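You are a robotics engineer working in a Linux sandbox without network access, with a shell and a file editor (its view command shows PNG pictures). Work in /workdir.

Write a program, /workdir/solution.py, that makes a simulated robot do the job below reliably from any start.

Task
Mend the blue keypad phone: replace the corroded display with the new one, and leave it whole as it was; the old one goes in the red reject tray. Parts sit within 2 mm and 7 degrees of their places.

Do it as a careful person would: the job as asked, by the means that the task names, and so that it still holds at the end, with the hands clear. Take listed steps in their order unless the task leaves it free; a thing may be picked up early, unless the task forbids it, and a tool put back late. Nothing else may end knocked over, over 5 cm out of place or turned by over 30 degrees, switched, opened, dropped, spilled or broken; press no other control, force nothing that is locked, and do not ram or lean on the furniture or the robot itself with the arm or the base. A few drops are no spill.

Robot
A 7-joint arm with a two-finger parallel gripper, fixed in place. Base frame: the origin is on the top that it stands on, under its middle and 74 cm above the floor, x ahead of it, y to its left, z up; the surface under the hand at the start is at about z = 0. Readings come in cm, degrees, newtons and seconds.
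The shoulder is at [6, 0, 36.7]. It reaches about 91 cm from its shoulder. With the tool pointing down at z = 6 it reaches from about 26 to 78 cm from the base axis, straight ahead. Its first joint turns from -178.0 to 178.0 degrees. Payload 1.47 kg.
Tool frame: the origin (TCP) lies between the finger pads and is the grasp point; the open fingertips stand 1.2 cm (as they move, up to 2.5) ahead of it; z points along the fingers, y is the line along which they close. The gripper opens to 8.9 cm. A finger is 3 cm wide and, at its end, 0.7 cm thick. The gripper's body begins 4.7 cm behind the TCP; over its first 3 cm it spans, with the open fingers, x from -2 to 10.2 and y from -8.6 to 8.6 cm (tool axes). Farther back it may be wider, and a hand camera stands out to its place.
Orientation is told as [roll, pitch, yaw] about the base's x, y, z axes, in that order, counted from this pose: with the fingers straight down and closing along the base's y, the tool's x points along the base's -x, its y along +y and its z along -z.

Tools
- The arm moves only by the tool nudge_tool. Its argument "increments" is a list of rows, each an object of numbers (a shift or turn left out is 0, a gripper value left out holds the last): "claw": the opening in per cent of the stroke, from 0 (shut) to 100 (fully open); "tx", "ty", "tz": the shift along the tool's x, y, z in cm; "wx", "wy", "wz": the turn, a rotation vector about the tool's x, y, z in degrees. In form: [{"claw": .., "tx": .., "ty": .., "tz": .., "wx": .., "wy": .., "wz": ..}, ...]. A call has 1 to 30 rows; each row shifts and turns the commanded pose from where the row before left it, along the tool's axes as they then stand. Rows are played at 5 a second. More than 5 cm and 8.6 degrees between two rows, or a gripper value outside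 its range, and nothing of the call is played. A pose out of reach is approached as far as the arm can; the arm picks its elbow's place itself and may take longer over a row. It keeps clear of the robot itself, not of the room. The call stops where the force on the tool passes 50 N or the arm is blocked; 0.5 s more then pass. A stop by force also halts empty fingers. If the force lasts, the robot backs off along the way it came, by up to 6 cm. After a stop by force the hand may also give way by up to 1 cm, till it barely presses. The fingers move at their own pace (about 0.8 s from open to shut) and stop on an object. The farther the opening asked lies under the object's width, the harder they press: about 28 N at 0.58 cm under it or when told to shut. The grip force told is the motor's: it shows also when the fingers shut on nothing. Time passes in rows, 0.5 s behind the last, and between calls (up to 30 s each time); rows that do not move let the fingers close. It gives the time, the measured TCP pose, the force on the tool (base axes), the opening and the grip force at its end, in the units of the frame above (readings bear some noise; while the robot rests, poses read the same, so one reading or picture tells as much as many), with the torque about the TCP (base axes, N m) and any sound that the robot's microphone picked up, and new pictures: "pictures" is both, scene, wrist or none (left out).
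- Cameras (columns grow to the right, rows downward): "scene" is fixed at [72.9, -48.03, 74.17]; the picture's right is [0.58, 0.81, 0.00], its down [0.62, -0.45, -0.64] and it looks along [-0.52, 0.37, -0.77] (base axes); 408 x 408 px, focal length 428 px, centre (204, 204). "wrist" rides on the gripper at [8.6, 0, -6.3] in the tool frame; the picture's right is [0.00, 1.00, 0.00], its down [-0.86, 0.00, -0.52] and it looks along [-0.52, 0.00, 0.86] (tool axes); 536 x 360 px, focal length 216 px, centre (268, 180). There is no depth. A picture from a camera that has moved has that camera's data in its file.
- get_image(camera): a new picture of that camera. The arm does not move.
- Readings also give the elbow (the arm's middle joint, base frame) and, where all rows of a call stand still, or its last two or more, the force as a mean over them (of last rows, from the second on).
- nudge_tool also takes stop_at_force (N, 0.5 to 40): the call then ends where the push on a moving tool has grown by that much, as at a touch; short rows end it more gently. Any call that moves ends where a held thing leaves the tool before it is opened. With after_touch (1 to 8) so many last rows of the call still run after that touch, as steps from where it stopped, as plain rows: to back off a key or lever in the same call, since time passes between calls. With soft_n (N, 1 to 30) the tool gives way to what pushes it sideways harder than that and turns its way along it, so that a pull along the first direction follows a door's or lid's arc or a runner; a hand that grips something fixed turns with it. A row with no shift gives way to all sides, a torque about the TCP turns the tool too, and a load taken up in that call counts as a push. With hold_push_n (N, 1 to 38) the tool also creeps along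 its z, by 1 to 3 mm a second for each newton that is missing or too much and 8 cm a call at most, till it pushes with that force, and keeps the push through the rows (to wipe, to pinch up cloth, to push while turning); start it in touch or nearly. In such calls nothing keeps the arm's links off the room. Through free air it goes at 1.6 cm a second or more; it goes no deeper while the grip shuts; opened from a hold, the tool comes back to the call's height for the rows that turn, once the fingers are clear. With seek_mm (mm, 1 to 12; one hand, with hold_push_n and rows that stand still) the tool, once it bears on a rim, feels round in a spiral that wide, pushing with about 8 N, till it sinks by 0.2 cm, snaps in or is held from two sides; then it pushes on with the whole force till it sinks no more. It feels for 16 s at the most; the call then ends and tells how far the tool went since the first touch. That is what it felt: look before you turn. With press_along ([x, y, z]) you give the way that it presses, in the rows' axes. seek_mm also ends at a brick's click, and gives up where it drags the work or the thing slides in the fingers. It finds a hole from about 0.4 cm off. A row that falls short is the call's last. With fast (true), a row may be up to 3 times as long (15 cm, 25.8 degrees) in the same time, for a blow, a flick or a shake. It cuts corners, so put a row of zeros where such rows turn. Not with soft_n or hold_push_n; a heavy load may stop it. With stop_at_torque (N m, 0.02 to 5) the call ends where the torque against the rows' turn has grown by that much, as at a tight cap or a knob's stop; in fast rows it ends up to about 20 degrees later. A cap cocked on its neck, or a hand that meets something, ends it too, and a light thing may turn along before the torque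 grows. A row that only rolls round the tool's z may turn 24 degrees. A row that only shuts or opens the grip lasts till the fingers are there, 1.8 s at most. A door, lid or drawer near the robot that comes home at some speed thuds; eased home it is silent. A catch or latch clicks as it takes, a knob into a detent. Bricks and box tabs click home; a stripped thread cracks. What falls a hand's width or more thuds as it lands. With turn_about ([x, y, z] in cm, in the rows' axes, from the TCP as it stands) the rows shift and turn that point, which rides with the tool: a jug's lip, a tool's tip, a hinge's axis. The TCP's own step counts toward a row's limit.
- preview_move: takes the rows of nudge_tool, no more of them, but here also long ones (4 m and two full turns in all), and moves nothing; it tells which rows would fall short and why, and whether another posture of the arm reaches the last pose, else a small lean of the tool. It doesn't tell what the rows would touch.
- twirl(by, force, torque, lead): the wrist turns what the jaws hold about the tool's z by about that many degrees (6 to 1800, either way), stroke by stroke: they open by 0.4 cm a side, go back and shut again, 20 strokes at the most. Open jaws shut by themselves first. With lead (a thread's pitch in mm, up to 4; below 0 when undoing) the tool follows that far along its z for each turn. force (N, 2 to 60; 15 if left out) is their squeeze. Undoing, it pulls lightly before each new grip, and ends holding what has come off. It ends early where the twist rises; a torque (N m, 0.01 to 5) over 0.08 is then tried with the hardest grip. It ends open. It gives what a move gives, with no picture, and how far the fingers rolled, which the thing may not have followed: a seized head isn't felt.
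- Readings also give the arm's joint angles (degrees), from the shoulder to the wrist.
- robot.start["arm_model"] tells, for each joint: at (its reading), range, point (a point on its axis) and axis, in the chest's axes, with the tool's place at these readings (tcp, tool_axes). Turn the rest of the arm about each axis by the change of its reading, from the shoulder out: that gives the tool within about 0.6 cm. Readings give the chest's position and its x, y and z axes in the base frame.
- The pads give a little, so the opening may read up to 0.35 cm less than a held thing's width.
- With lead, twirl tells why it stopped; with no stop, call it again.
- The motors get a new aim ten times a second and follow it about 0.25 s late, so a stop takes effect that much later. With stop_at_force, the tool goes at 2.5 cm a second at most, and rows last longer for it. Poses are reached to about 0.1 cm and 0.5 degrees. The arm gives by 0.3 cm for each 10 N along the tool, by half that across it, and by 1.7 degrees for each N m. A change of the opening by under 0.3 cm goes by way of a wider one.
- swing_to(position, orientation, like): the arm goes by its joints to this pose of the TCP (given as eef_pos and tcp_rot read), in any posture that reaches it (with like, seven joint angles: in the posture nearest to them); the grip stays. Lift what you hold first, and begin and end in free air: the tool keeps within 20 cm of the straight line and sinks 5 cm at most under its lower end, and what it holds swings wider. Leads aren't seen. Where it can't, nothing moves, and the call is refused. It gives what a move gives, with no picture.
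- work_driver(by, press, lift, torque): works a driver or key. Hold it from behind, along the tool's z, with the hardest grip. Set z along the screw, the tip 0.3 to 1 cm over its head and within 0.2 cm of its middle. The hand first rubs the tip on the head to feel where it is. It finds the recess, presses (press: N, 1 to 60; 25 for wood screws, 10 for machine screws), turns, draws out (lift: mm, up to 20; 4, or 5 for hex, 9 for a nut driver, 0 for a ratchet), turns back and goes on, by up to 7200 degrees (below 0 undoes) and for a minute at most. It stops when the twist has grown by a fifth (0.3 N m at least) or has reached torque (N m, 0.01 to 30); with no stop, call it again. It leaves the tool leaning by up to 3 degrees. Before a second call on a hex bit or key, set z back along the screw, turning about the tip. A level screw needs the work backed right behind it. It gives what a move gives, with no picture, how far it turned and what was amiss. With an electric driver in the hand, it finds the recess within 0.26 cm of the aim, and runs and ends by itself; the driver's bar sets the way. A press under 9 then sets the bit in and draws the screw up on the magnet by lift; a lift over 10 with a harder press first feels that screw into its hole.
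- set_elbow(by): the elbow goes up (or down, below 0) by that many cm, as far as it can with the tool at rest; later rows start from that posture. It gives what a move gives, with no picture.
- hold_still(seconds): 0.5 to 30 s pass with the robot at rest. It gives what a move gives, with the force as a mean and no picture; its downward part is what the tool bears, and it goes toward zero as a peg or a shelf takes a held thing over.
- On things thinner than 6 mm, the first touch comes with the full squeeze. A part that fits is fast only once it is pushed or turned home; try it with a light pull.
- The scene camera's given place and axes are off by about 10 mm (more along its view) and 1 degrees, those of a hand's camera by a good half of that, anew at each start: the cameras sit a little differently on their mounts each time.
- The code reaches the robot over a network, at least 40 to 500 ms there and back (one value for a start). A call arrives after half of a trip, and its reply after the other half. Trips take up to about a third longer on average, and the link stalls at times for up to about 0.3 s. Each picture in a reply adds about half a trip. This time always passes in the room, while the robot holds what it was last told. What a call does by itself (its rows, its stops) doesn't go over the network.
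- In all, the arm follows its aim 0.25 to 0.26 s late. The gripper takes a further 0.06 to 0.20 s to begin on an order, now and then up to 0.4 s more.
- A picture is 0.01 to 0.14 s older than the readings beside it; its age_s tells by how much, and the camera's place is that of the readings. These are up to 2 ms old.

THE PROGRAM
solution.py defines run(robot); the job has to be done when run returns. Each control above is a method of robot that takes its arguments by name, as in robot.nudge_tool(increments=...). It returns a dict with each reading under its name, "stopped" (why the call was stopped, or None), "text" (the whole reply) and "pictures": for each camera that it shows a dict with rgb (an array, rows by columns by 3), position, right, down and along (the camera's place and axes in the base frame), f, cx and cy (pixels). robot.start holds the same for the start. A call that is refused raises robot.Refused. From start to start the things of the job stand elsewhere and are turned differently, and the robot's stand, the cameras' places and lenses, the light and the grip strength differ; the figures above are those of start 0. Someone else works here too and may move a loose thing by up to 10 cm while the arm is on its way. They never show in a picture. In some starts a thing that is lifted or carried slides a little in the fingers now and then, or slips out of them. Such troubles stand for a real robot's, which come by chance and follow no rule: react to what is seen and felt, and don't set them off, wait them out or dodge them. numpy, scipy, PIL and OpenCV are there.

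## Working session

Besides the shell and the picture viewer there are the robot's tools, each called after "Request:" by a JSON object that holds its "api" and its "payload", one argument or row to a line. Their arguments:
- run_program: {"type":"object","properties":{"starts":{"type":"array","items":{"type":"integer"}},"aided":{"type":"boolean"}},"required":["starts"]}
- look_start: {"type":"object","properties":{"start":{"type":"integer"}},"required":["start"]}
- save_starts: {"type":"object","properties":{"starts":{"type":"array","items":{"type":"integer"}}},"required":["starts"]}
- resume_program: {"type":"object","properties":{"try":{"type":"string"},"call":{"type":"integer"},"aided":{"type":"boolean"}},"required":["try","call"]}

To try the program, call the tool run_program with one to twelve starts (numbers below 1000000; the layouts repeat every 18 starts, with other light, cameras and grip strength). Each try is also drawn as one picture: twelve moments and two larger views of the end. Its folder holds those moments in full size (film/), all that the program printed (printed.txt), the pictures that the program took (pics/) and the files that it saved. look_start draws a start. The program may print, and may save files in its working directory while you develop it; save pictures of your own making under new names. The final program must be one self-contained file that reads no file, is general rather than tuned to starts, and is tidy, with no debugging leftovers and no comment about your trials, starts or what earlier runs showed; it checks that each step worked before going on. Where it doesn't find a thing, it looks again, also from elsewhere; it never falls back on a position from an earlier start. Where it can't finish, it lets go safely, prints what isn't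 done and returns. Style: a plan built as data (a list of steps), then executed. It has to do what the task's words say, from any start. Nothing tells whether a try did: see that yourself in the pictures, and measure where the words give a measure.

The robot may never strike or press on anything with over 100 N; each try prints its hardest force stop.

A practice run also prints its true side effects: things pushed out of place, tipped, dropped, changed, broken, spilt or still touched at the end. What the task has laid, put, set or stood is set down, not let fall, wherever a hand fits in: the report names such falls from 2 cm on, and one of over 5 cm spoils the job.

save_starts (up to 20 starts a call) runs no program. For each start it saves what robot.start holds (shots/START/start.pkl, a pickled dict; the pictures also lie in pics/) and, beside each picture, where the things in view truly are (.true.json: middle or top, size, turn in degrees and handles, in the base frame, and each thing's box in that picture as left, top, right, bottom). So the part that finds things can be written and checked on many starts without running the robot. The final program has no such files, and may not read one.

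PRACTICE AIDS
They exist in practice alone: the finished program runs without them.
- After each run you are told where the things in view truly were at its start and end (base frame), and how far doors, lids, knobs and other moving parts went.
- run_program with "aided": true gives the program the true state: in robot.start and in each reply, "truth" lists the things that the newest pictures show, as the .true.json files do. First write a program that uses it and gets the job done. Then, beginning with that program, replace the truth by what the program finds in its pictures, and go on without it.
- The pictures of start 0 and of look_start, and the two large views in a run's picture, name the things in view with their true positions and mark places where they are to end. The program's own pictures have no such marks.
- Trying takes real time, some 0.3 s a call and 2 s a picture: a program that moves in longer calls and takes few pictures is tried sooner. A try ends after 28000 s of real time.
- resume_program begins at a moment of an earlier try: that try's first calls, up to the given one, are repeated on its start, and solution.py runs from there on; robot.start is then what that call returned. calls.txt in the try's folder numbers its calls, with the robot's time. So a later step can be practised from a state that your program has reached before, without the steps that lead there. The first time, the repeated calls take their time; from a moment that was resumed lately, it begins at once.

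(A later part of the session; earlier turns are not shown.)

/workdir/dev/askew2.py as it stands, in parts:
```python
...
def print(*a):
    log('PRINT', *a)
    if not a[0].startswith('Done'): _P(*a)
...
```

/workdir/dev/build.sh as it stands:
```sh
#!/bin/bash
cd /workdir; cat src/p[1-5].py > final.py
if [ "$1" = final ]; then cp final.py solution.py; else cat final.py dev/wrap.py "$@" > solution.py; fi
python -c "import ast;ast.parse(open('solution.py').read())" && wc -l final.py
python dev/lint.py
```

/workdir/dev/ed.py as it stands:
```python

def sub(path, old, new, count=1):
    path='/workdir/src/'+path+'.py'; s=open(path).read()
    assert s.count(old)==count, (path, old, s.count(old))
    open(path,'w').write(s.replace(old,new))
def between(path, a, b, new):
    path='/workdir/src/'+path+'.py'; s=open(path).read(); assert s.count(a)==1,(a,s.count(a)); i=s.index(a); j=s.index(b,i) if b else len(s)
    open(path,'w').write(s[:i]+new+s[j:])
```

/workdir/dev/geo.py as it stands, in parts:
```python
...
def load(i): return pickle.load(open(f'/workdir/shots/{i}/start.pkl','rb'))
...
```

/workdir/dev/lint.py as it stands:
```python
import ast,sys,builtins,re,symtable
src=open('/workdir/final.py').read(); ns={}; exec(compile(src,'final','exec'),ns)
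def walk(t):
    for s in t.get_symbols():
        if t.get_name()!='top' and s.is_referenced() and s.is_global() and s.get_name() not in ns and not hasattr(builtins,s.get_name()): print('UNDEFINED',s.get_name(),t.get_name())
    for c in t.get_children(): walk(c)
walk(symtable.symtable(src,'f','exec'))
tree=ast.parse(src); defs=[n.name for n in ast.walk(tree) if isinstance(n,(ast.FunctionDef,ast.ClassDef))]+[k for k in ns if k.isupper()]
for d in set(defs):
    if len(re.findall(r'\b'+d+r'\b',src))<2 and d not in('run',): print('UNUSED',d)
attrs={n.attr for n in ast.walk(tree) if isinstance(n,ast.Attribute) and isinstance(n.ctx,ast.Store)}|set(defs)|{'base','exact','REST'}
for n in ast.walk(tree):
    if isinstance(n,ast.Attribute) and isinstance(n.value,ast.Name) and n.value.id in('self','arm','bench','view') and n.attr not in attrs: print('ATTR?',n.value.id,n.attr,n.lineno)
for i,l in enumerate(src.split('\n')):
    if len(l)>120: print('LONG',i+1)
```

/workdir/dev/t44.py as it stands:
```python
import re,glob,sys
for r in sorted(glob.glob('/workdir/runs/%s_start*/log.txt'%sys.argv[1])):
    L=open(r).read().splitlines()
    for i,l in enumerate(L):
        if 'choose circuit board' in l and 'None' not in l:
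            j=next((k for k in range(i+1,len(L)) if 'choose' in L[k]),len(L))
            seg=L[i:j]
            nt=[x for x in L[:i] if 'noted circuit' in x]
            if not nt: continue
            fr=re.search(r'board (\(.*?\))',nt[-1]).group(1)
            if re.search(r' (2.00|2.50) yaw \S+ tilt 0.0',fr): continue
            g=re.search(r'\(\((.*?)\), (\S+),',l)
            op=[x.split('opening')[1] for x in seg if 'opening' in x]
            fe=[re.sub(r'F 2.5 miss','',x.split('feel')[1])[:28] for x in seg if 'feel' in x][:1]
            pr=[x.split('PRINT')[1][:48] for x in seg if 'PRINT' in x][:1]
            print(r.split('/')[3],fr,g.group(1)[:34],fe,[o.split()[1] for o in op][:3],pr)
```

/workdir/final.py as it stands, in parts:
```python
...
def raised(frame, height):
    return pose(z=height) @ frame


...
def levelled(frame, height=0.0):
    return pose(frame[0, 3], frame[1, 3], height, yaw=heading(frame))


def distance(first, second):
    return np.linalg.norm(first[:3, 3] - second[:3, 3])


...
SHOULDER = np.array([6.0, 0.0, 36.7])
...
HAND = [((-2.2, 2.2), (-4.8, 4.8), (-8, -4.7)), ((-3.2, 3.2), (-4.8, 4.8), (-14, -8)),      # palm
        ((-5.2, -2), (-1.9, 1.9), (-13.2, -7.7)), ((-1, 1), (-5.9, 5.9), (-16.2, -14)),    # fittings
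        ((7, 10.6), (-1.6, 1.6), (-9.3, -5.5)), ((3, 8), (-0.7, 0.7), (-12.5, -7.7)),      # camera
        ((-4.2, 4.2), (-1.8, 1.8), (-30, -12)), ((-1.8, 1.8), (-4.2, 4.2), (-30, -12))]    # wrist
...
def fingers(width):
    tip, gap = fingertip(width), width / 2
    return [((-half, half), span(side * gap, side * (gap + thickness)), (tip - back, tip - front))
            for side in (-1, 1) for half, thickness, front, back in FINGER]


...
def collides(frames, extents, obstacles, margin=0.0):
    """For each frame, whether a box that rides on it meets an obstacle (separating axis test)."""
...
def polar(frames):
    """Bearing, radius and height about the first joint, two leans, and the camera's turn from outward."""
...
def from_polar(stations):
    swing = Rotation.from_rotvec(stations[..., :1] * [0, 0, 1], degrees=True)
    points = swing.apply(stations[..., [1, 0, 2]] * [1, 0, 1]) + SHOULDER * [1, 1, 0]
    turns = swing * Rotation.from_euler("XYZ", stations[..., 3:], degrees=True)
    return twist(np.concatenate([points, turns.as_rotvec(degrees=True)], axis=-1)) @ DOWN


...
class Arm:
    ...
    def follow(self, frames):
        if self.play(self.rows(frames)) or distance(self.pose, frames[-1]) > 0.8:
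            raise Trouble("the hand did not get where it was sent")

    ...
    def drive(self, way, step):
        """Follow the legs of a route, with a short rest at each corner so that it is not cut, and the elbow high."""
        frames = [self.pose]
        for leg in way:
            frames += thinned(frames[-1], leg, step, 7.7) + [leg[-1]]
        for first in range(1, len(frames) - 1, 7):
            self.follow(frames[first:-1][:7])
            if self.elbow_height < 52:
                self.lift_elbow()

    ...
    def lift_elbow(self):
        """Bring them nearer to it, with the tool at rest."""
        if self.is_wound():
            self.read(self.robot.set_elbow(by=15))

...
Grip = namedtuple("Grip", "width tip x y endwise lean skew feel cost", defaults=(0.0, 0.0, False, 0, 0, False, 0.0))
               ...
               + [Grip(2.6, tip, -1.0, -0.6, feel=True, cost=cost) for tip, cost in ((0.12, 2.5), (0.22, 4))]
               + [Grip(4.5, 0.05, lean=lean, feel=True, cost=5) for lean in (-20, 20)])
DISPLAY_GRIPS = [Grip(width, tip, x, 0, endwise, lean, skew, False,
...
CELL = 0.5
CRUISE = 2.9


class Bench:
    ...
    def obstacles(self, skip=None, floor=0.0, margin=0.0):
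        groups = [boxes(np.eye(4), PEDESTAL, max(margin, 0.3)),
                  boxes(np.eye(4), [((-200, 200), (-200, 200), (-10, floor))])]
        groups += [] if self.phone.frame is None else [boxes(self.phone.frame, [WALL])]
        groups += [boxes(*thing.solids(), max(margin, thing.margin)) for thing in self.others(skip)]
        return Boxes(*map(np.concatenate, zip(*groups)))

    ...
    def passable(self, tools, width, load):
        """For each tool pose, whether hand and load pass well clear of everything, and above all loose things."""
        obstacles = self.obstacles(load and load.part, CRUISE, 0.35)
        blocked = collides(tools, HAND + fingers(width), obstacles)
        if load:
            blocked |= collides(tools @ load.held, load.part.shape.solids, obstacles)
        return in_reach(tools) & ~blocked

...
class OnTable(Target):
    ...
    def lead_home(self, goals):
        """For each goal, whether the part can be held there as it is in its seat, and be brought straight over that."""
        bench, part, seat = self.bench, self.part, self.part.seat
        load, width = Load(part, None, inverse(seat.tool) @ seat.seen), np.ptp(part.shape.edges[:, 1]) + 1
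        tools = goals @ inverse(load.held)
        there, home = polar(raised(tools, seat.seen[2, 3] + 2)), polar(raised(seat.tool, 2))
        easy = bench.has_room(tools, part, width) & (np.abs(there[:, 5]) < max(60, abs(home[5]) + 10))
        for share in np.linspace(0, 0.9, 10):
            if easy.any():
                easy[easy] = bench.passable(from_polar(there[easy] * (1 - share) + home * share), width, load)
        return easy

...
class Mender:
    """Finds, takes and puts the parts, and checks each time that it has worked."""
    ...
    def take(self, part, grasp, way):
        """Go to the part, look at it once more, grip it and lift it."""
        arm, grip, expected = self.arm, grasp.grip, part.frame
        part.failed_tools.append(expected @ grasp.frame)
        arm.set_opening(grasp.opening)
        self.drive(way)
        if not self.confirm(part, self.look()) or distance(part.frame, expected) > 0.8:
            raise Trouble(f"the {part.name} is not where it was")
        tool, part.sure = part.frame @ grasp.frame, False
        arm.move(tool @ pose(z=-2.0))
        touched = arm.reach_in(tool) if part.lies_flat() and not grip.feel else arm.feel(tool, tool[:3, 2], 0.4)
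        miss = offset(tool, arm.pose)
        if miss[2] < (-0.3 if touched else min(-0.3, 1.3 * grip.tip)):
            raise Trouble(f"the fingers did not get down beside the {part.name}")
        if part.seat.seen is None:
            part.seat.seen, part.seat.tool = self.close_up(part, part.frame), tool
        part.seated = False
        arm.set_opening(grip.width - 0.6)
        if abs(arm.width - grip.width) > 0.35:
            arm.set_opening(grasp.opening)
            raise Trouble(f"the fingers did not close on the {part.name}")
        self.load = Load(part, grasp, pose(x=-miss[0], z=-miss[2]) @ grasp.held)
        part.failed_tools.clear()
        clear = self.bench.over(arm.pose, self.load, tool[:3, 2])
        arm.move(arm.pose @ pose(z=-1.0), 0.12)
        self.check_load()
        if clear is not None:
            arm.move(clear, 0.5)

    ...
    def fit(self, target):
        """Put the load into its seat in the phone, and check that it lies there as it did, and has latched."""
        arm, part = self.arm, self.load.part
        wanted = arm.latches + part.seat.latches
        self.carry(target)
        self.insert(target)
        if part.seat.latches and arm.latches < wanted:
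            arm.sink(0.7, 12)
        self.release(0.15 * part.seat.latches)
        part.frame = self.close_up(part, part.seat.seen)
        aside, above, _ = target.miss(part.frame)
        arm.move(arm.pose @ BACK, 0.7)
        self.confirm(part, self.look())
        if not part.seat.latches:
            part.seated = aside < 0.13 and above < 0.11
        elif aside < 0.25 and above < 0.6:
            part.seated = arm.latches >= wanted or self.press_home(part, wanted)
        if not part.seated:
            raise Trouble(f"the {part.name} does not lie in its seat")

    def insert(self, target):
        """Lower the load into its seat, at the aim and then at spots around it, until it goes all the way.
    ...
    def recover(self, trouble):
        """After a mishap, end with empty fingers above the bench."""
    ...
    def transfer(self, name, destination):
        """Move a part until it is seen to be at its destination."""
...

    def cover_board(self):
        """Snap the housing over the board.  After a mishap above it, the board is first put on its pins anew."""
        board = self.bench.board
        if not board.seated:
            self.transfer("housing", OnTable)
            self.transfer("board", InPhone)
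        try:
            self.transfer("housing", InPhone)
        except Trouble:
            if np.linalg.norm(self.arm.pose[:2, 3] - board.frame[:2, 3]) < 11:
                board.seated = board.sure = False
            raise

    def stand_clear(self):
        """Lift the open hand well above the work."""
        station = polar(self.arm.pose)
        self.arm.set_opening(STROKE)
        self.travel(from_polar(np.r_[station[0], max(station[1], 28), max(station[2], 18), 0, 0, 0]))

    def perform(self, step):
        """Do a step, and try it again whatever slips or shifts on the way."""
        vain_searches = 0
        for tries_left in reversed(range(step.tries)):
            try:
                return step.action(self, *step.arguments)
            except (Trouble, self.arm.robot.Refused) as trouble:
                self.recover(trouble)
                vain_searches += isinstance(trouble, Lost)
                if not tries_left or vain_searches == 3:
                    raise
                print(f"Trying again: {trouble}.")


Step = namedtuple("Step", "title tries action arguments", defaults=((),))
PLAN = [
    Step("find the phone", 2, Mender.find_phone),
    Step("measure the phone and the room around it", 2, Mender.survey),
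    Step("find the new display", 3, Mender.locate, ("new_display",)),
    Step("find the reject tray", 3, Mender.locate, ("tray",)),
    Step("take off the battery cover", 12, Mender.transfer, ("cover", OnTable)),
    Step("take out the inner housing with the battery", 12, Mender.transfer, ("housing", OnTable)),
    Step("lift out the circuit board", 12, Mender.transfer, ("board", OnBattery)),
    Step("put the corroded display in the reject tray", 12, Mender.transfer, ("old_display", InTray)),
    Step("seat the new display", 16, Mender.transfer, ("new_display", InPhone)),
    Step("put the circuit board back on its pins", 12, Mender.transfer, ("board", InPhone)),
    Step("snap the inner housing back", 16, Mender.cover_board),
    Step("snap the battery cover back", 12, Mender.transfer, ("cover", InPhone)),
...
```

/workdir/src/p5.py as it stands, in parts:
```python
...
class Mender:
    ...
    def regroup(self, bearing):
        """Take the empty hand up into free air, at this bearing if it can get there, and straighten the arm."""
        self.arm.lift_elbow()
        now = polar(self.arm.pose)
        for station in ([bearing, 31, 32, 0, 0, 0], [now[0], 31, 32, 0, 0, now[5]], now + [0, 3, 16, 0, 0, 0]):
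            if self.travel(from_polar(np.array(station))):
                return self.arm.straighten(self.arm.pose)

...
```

```bash
cd /workdir && python dev/t44.py '0[45]*' 2>&1 | cut -c1-210 | tail -50; python dev/t44.py '06*' | grep -v 064_start126 | cut -c1-210
```

```text
058_start4 (-5.91 -4.30 1.53 yaw 147.4 tilt 16.7) 2.6, 0.22, -1.0, -0.6, False, 0, 0 [' True  [-0.09 -0.03 -0.09] N'] [] [' Trying again: the fingers did not close on the ']
058_start4 (-5.68 -4.59 1.40 yaw 154.1 tilt 17.5) 2.6, 0.12, -1.0, -0.6, False, 0, 0 [' True  [ 0.02 -0.11 -0.  ] N'] ['2.6'] [' FAILED the part slipped out of the fingers']
058_start6 (-0.84 -6.01 0.56 yaw -0.7 tilt 14.7) 2.6, 0.22, -1.0, -0.6, False, 0, 0 [' True  [ 0.06 -0.02 -0.1 ] N'] ['2.62'] [' RECOVERED']
058_start6 (-1.59 -7.69 0.00 yaw -4.0 tilt 0.0) 2.6, 0.22, -1.0, -0.6, False, 0, 0 [' True  [-0.03  0.02  0.44] N'] [] [' Trying again: the fingers did not get down besi']
058_start6 (-1.60 -7.69 0.00 yaw -4.1 tilt 0.0) 2.6, 0.22, -1.0, -0.6, False, 0, 0 [' True  [ 0.08 -0.03  0.42] N'] [] [' Trying again: the fingers did not get down besi']
058_start6 (-1.58 -7.70 0.00 yaw -4.0 tilt 0.0) 2.6, 0.22, -1.0, -0.6, False, 0, 0 [' True  [0.06 0.   0.42] None'] [] [' Trying again: the fingers did not get down besi']
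058_start6 (-1.59 -7.70 0.00 yaw -4.1 tilt 0.0) 2.6, 0.22, -1.0, -0.6, False, 0, 0 [' True  [0.12 0.01 0.43] None'] [] [' Trying again: the fingers did not get down besi']
058_start6 (-1.60 -7.70 0.00 yaw -4.1 tilt 0.0) 2.6, 0.22, -1.0, -0.6, False, 0, 0 [' True  [-0.03 -0.04  0.44] N'] [] [' Trying again: the fingers did not get down besi']
058_start6 (-1.60 -7.69 0.00 yaw -4.1 tilt 0.0) 2.6, 0.22, -1.0, -0.6, False, 0, 0 [' True  [0.01 0.   0.43] None'] [] [' Trying again: the fingers did not get down besi']
058_start6 (-1.60 -7.70 0.00 yaw -4.0 tilt 0.0) 2.6, 0.22, -1.0, -0.6, False, 0, 0 [' True  [ 0.09 -0.03  0.44] N'] [] [' Trying again: the fingers did not get down besi']
058_start6 (-1.60 -7.69 0.00 yaw -4.1 tilt 0.0) 2.6, 0.22, -1.0, -0.6, False, 0, 0 [' True  [0.04 0.05 0.42] None'] [] [' FAILED the fingers did not get down beside the ']
058_start8 (0.14 -7.15 0.81 yaw -0.1 tilt 19.5) 2.6, 0.12, -1.0, -0.6, False, 0, 0 [' True  [ 0.   -0.    0.07] N'] ['2.64'] [' Trying again: the part slipped out of the finge']
058_start9 (1.16 -7.18 0.80 yaw -0.1 tilt 18.0) 2.6, 0.12, -1.0, -0.6, False, 0, 0 [' True  [-0.05 -0.02  0.02] N'] [] [' Trying again: the fingers did not close on the ']
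058_start9 (1.18 -7.28 0.00 yaw -0.1 tilt 0.0) 2.6, 0.12, -1.0, -0.6, False, 0, 0 [' True  [-0.06 -0.03 -0.04] N'] ['2.62'] [' RECOVERED']
058_start9 (-4.97 -9.38 0.00 yaw 3.8 tilt 0.0) 1.7, 0.12, 2.4, 0.9, False, 0, 0,  [' True  [0.12 0.01 0.06] None'] [] [' Trying again: the fingers did not close on the ']
058_start9 (-5.06 -9.42 0.00 yaw 4.6 tilt 0.0) 1.7, 0.12, 2.4, 0.9, False, 0, 0,  [' True  [-0.02 -0.01  0.08] N'] [] [' Trying again: the fingers did not close on the ']
058_start9 (-5.08 -9.41 0.00 yaw 4.5 tilt 0.0) 1.7, 0.12, 2.4, 0.9, False, 0, 0,  [' True  [-0.01  0.08  0.04] N'] [] [' Trying again: the fingers did not close on the ']
058_start9 (-5.15 -9.37 0.00 yaw 4.7 tilt 0.0) 1.7, 0.12, 2.4, 0.9, False, 0, 0,  [' True  [-0.01 -0.03  0.07] N'] [] [' Trying again: the fingers did not close on the ']
058_start9 (-5.23 -9.45 0.00 yaw 4.7 tilt 0.0) 1.7, 0.12, 2.4, 0.9, False, 0, 0,  [' True  [-0.04 -0.08  0.05] N'] [] [' Trying again: the fingers did not close on the ']
058_start9 (-5.26 -9.89 0.00 yaw 3.6 tilt 0.0) 1.7, 0.12, 2.4, 0.9, False, 0, 0,  [' True  [0.09 0.07 0.05] None'] [] [' Trying again: the fingers did not close on the ']
058_start9 (-5.31 -9.89 0.00 yaw 3.6 tilt 0.0) 1.7, 0.12, 2.4, 0.9, False, 0, 0,  [' True  [0.03 0.08 0.04] None'] [] [' Trying again: the fingers did not close on the ']
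058_start9 (-5.36 -9.78 0.00 yaw 3.8 tilt 0.0) 1.7, 0.12, 2.4, 0.9, False, 0, 0,  [' True  [-0.08 -0.14  0.07] N'] [] [' FAILED the fingers did not close on the circuit']
059_start10 (0.97 -7.20 0.83 yaw -0.3 tilt 20.4) 2.6, 0.22, -1.0, -0.6, False, 0, 0 [' True  [ 0.02  0.04 -0.  ] N'] [] [' Trying again: the part slipped out of the finge']
059_start16 (0.81 -5.52 0.67 yaw -0.3 tilt 16.8) 2.6, 0.22, -1.0, -0.6, False, 0, 0 [' True  [-0.04 -0.08 -0.06] N'] [] [' Trying again: the fingers did not close on the ']
059_start16 (0.82 -5.48 0.66 yaw -0.3 tilt 17.2) 2.6, 0.22, -1.0, -0.6, False, 0, 0 [' True  [-0.03  0.08 -0.05] N'] [] [' Trying again: the fingers did not close on the ']
059_start16 (0.83 -5.41 0.72 yaw -0.2 tilt 18.0) 2.6, 0.22, -1.0, -0.6, False, 0, 0 [' True  [ 0.07  0.05 -0.02] N'] [] [' Trying again: the fingers did not close on the ']
059_start16 (-2.23 -6.71 0.46 yaw 0.9 tilt 11.4) 2.6, 0.12, -1.0, -0.6, False, 0, 0 [' True  [ 0.07 -0.03 -0.03] N'] ['2.58'] [' RECOVERED']
059_start16 (-4.04 -10.33 0.73 yaw -0.1 tilt 18.9) 2.6, 0.12, -1.0, -0.6, False, 0, 0 [' True  [0.02 0.1  0.  ] None'] ['2.59'] [' RECOVERED']
059_start16 (-1.90 -5.93 0.57 yaw 1.2 tilt 14.3) 2.6, 0.22, -1.0, -0.6, False, 0, 0 [' True  [-0.06 -0.04 -0.06] N'] ['2.62'] [' RECOVERED']
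059_start17 (0.21 -7.26 0.77 yaw -0.0 tilt 18.5) 2.6, 0.12, -1.0, -0.6, False, 0, 0 [' True  [0.   0.05 0.01] None'] [] [' Trying again: the fingers did not close on the ']
059_start17 (0.22 -7.24 0.00 yaw 0.0 tilt 0.0) 2.6, 0.12, -1.0, -0.6, False, 0, 0 [' True  [ 0.01 -0.07 -0.05] N'] ['2.59'] [' RECOVERED']
059_start17 (-3.16 -6.63 0.53 yaw -0.0 tilt 12.5) 2.6, 0.12, -1.0, -0.6, False, 0, 0 [' True  [-0.01 -0.01  0.01] N'] ['2.29'] [' Trying again: the part slipped out of the finge']
059_start17 (-3.21 -6.39 0.53 yaw 0.2 tilt 13.2) 2.6, 0.12, -1.0, -0.6, False, 0, 0 [' True  [ 0.06 -0.02 -0.  ] N'] ['2.6'] [' RECOVERED']
059_start17 (-3.90 -7.87 0.00 yaw -2.8 tilt 0.0) 2.6, 0.12, -1.0, -0.6, False, 0, 0 [' True  [-0.03  0.12 -0.04] N'] ['2.56'] [' RECOVERED']
059_start5 (-1.00 -5.59 0.66 yaw -0.3 tilt 16.5) 2.6, 0.22, -1.0, -0.6, False, 0, 0 [' True  [-0.01 -0.02 -0.13] N'] [] [' Trying again: the fingers did not close on the ']
059_start5 (-1.06 -5.56 0.71 yaw 0.1 tilt 17.1) 2.6, 0.22, -1.0, -0.6, False, 0, 0 [' True  [ 0.13  0.11 -0.06] N'] ['2.6'] [' Trying again: the part slipped out of the finge']
059_start5 (-1.20 -6.72 0.55 yaw -0.9 tilt 12.3) 2.6, 0.12, -1.0, -0.6, False, 0, 0 [' True  [ 0.02  0.08 -0.02] N'] ['2.61'] [' RECOVERED']
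059_start5 (-1.69 -8.60 0.78 yaw -0.5 tilt 18.4) 2.6, 0.12, -1.0, -0.6, False, 0, 0 [' True  [ 0.01  0.07 -0.06] N'] ['2.61'] [' Trying again: the part slipped out of the finge']
059_start5 (-2.17 -8.61 0.00 yaw -4.0 tilt 0.0) 2.6, 0.12, -1.0, -0.6, False, 0, 0 [' True  [0.   0.08 0.1 ] None'] [] [' Trying again: the part slipped out of the finge']
059_start5 (-2.27 -8.74 0.00 yaw -4.0 tilt 0.0) 2.6, 0.12, -1.0, -0.6, False, 0, 0 [' True  [ 0.06 -0.08  0.22] N'] [] [' Trying again: the fingers did not close on the ']
059_start5 (-2.27 -8.85 0.00 yaw -3.3 tilt 0.0) 2.6, 0.22, -1.0, -0.6, False, 0, 0 [' True  [ 0.14 -0.07  0.68] N'] [] [' Trying again: the fingers did not get down besi']
059_start5 (-2.39 -9.26 0.00 yaw -3.7 tilt 0.0) 2.6, 0.12, -1.0, -0.6, False, 0, 0 [' True  [-0.18  0.05 -0.15] N'] ['2.65'] [' Trying again: the part slipped out of the finge']
059_start5 (-2.31 -8.16 0.31 yaw -7.2 tilt 6.8) 2.6, 0.12, -1.0, -0.6, False, 0, 0 [' True  [0.01 0.05 0.  ] None'] [] [' Trying again: the part slipped out of the finge']
059_start5 (-2.39 -8.46 0.30 yaw -6.7 tilt 6.5) 2.6, 0.12, -1.0, -0.6, False, 0, 0 [' True  [-0.01 -0.01 -0.07] N'] ['2.6'] [' RECOVERED']
059_start5 (9.40 5.22 1.37 yaw -10.1 tilt 6.1) 4.5, -0.35, 0, 0.0, False, 0, 0, F [' False  [-0.04 -0.13 -0.23] '] ['4.48'] [' Trying again: the part is no longer between the']
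059_start5 (9.23 4.98 1.36 yaw -10.6 tilt 5.9) 4.5, -0.35, 0, 0.0, False, 0, 0, F [' True  [-0.04  0.14 -0.22] N'] ['4.47'] [' RECOVERED']
059_start7 (-1.93 -5.45 0.71 yaw 2.9 tilt 15.6) 2.6, 0.12, -1.0, -0.6, False, 0, 0 [' True  [-0.07  0.11  0.01] N'] ['2.6'] [' RECOVERED']
059_start7 (-2.22 -7.29 0.00 yaw -0.0 tilt 0.0) 2.6, 0.12, -1.0, -0.6, False, 0, 0 [' True  [-0.03 -0.03  0.52] N'] [] [' Trying again: the fingers did not get down besi']
059_start7 (-2.21 -7.28 0.00 yaw -0.1 tilt 0.0) 2.6, 0.12, -1.0, -0.6, False, 0, 0 [' True  [-0.    0.09  0.  ] N'] ['2.59'] [' RECOVERED']
059_start7 (-2.44 -8.50 0.00 yaw 0.5 tilt 0.0) 2.6, 0.12, -1.0, -0.6, False, 0, 0 [' True  [-0.08  0.07 -0.01] N'] ['2.61'] [' RECOVERED']
060_start1 (1.15 -8.20 0.00 yaw 2.1 tilt 0.0) 2.6, 0.12, -1.0, -0.6, False, 0, 0 [' True  [-0.08  0.03 -0.03] N'] ['2.62'] [' RECOVERED']
060_start1 (0.58 -6.45 0.51 yaw -0.0 tilt 12.9) 2.6, 0.12, -1.0, -0.6, False, 0, 0 [' True  [-0.04 -0.08 -0.07] N'] ['2.6'] [' RECOVERED']
060_start1 (0.96 -7.54 0.00 yaw -0.7 tilt 0.0) 2.6, 0.12, -1.0, -0.6, False, 0, 0 [' True  [-0.02  0.09 -0.01] N'] ['2.6'] [' RECOVERED']
060_start10 (0.02 -8.32 0.00 yaw -0.2 tilt 0.0) 2.6, 0.12, -1.0, -0.6, False, 0, 0 [' True  [ 0.03  0.01 -0.03] N'] ['2.6'] [' Trying again: the part slipped out of the finge']
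060_start10 (-0.05 -9.62 0.00 yaw -3.7 tilt 0.0) 2.6, 0.12, -1.0, -0.6, False, 0, 0 [' True  [-0.03 -0.02 -0.01] N'] ['2.6'] [' RECOVERED']
060_start10 (-5.35 -8.92 0.00 yaw -20.0 tilt 0.0) 2.6, 0.22, -1.0, -0.6, False, 0, 0 [' True  [-0.04 -0.12  0.38] N'] [] [' Trying again: the fingers did not get down besi']
060_start10 (-5.36 -8.91 0.00 yaw -19.9 tilt 0.0) 2.6, 0.22, -1.0, -0.6, False, 0, 0 [' True  [-0.02 -0.18  0.39] N'] [] [' Trying again: the fingers did not get down besi']
060_start10 (-5.37 -8.93 0.00 yaw -19.9 tilt 0.0) 2.6, 0.22, -1.0, -0.6, False, 0, 0 [' True  [-0.07 -0.04  0.36] N'] [] [' Trying again: the fingers did not get down besi']
060_start10 (-5.35 -8.91 0.00 yaw -19.9 tilt 0.0) 2.6, 0.12, -1.0, -0.6, False, 0, 0 [' True  [-0.01 -0.01 -0.03] N'] ['2.61'] [' RECOVERED']
060_start10 (-6.10 -7.89 0.00 yaw -0.7 tilt 0.0) 2.6, 0.12, -1.0, -0.6, False, 0, 0 [' True  [ 0.11 -0.   -0.01] N'] ['2.6'] [' RECOVERED']
060_start11 (1.54 -8.70 0.75 yaw 0.2 tilt 19.6) 2.6, 0.12, -1.0, -0.6, False, 0, 0 [' True  [-0.03 -0.04 -0.  ] N'] ['2.6'] [' RECOVERED']
060_start11 (0.91 -7.12 0.45 yaw 0.1 tilt 11.6) 2.6, 0.12, -1.0, -0.6, False, 0, 0 [' True  [-0.05  0.01  0.05] N'] [] [' Trying again: the part slipped out of the finge']
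060_start11 (0.94 -6.97 0.44 yaw -0.2 tilt 12.2) 2.6, 0.22, -1.0, -0.6, False, 0, 0 [' True  [-0.02  0.   -0.08] N'] ['2.58'] [' RECOVERED']
060_start11 (1.33 -9.17 0.00 yaw -0.6 tilt 0.0) 2.6, 0.22, -1.0, -0.6, False, 0, 0 [' True  [ 0.04 -0.03  1.19] N'] [] [' Trying again: the fingers did not get down besi']
060_start11 (1.33 -9.18 0.00 yaw -0.6 tilt 0.0) 2.6, 0.22, -1.0, -0.6, False, 0, 0 [' True  [0.07 0.   1.17] None'] [] [' Trying again: the fingers did not get down besi']
060_start11 (1.33 -9.19 0.00 yaw -0.6 tilt 0.0) 2.6, 0.22, -1.0, -0.6, False, 0, 0 [' True  [-0.05  0.01  1.18] N'] [] [' Trying again: the fingers did not get down besi']
060_start11 (1.32 -9.18 0.00 yaw -0.5 tilt 0.0) 2.6, 0.12, -1.0, -0.6, False, 0, 0 [' True  [-0.04  0.01 -0.04] N'] ['2.6'] [' RECOVERED']
060_start3 (-0.86 -5.22 0.97 yaw -0.0 tilt 24.4) 2.6, 0.22, -1.0, -0.6, False, 0, 0 [' True  [-0.05 -0.08 -0.07] N'] [] [' Trying again: the fingers did not close on the ']
060_start6 (-0.77 -5.89 0.55 yaw 1.8 tilt 13.9) 2.6, 0.22, -1.0, -0.6, False, 0, 0 [' True  [ 0.07  0.1  -0.12] N'] ['2.63'] [' RECOVERED']
060_start6 (-1.43 -7.70 0.00 yaw 0.5 tilt 0.0) 2.6, 0.22, -1.0, -0.6, False, 0, 0 [' True  [ 0.02 -0.11  1.21] N'] [] [' Trying again: the fingers did not get down besi']
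060_start6 (-1.44 -7.71 0.00 yaw 0.5 tilt 0.0) 2.6, 0.22, -1.0, -0.6, False, 0, 0 [' True  [-0.04 -0.02  1.18] N'] [] [' Trying again: the fingers did not get down besi']
060_start6 (-1.44 -7.71 0.00 yaw 0.5 tilt 0.0) 2.6, 0.22, -1.0, -0.6, False, 0, 0 [' True  [ 0.02 -0.11  1.21] N'] [] [' Trying again: the fingers did not get down besi']
060_start6 (-1.43 -7.70 0.00 yaw 0.5 tilt 0.0) 2.6, 0.12, -1.0, -0.6, False, 0, 0 [' True  [-0.07 -0.01 -0.01] N'] ['2.6'] [' RECOVERED']
060_start6 (-1.14 -6.53 0.46 yaw -0.7 tilt 12.2) 2.6, 0.22, -1.0, -0.6, False, 0, 0 [' True  [ 0.07 -0.04 -0.07] N'] ['2.61'] [' RECOVERED']
060_start8 (3.75 -8.51 0.00 yaw 0.2 tilt 0.0) 2.6, 0.12, -1.0, -0.6, False, 0, 0 [' True  [-0.02  0.09  0.01] N'] ['2.62'] [' RECOVERED']
060_start8 (1.35 -6.76 0.50 yaw 0.4 tilt 11.7) 2.6, 0.12, -1.0, -0.6, False, 0, 0 [' True  [ 0.03 -0.01 -0.09] N'] [] [' Trying again: the part slipped out of the finge']
060_start8 (1.28 -6.70 0.51 yaw -0.1 tilt 12.1) 2.6, 0.12, -1.0, -0.6, False, 0, 0 [' True  [ 0.05 -0.04 -0.08] N'] ['2.59'] [' RECOVERED']
060_start8 (2.37 -10.28 0.77 yaw 0.3 tilt 19.5) 2.6, 0.12, -1.0, -0.6, False, 0, 0 [' True  [-0.05  0.05  0.02] N'] [] [' Trying again: the fingers did not close on the ']
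060_start9 (1.16 -7.89 0.00 yaw -0.4 tilt 0.0) 2.6, 0.22, -1.0, -0.6, False, 0, 0 [' True  [-0.06 -0.07  0.45] N'] [] [' Trying again: the fingers did not get down besi']
060_start9 (1.15 -7.90 0.00 yaw -0.4 tilt 0.0) 2.6, 0.22, -1.0, -0.6, False, 0, 0 [' True  [-0.08 -0.09  0.42] N'] [] [' Trying again: the fingers did not get down besi']
060_start9 (1.13 -7.90 0.00 yaw -0.4 tilt 0.0) 2.6, 0.22, -1.0, -0.6, False, 0, 0 [' True  [-0.03  0.02  0.45] N'] [] [' Trying again: the fingers did not get down besi']
060_start9 (1.16 -7.89 0.00 yaw -0.4 tilt 0.0) 2.6, 0.12, -1.0, -0.6, False, 0, 0 [' True  [-0.16 -0.11 -0.04] N'] ['2.58'] [' RECOVERED']
064_start0 (-0.03 -6.77 1.42 yaw 0.2 tilt 11.7) 2.6, 0.12, -1.0, -0.6, False, 0, 0 [' True  [ 0.07  0.   -0.11] N'] ['2.62'] []
```

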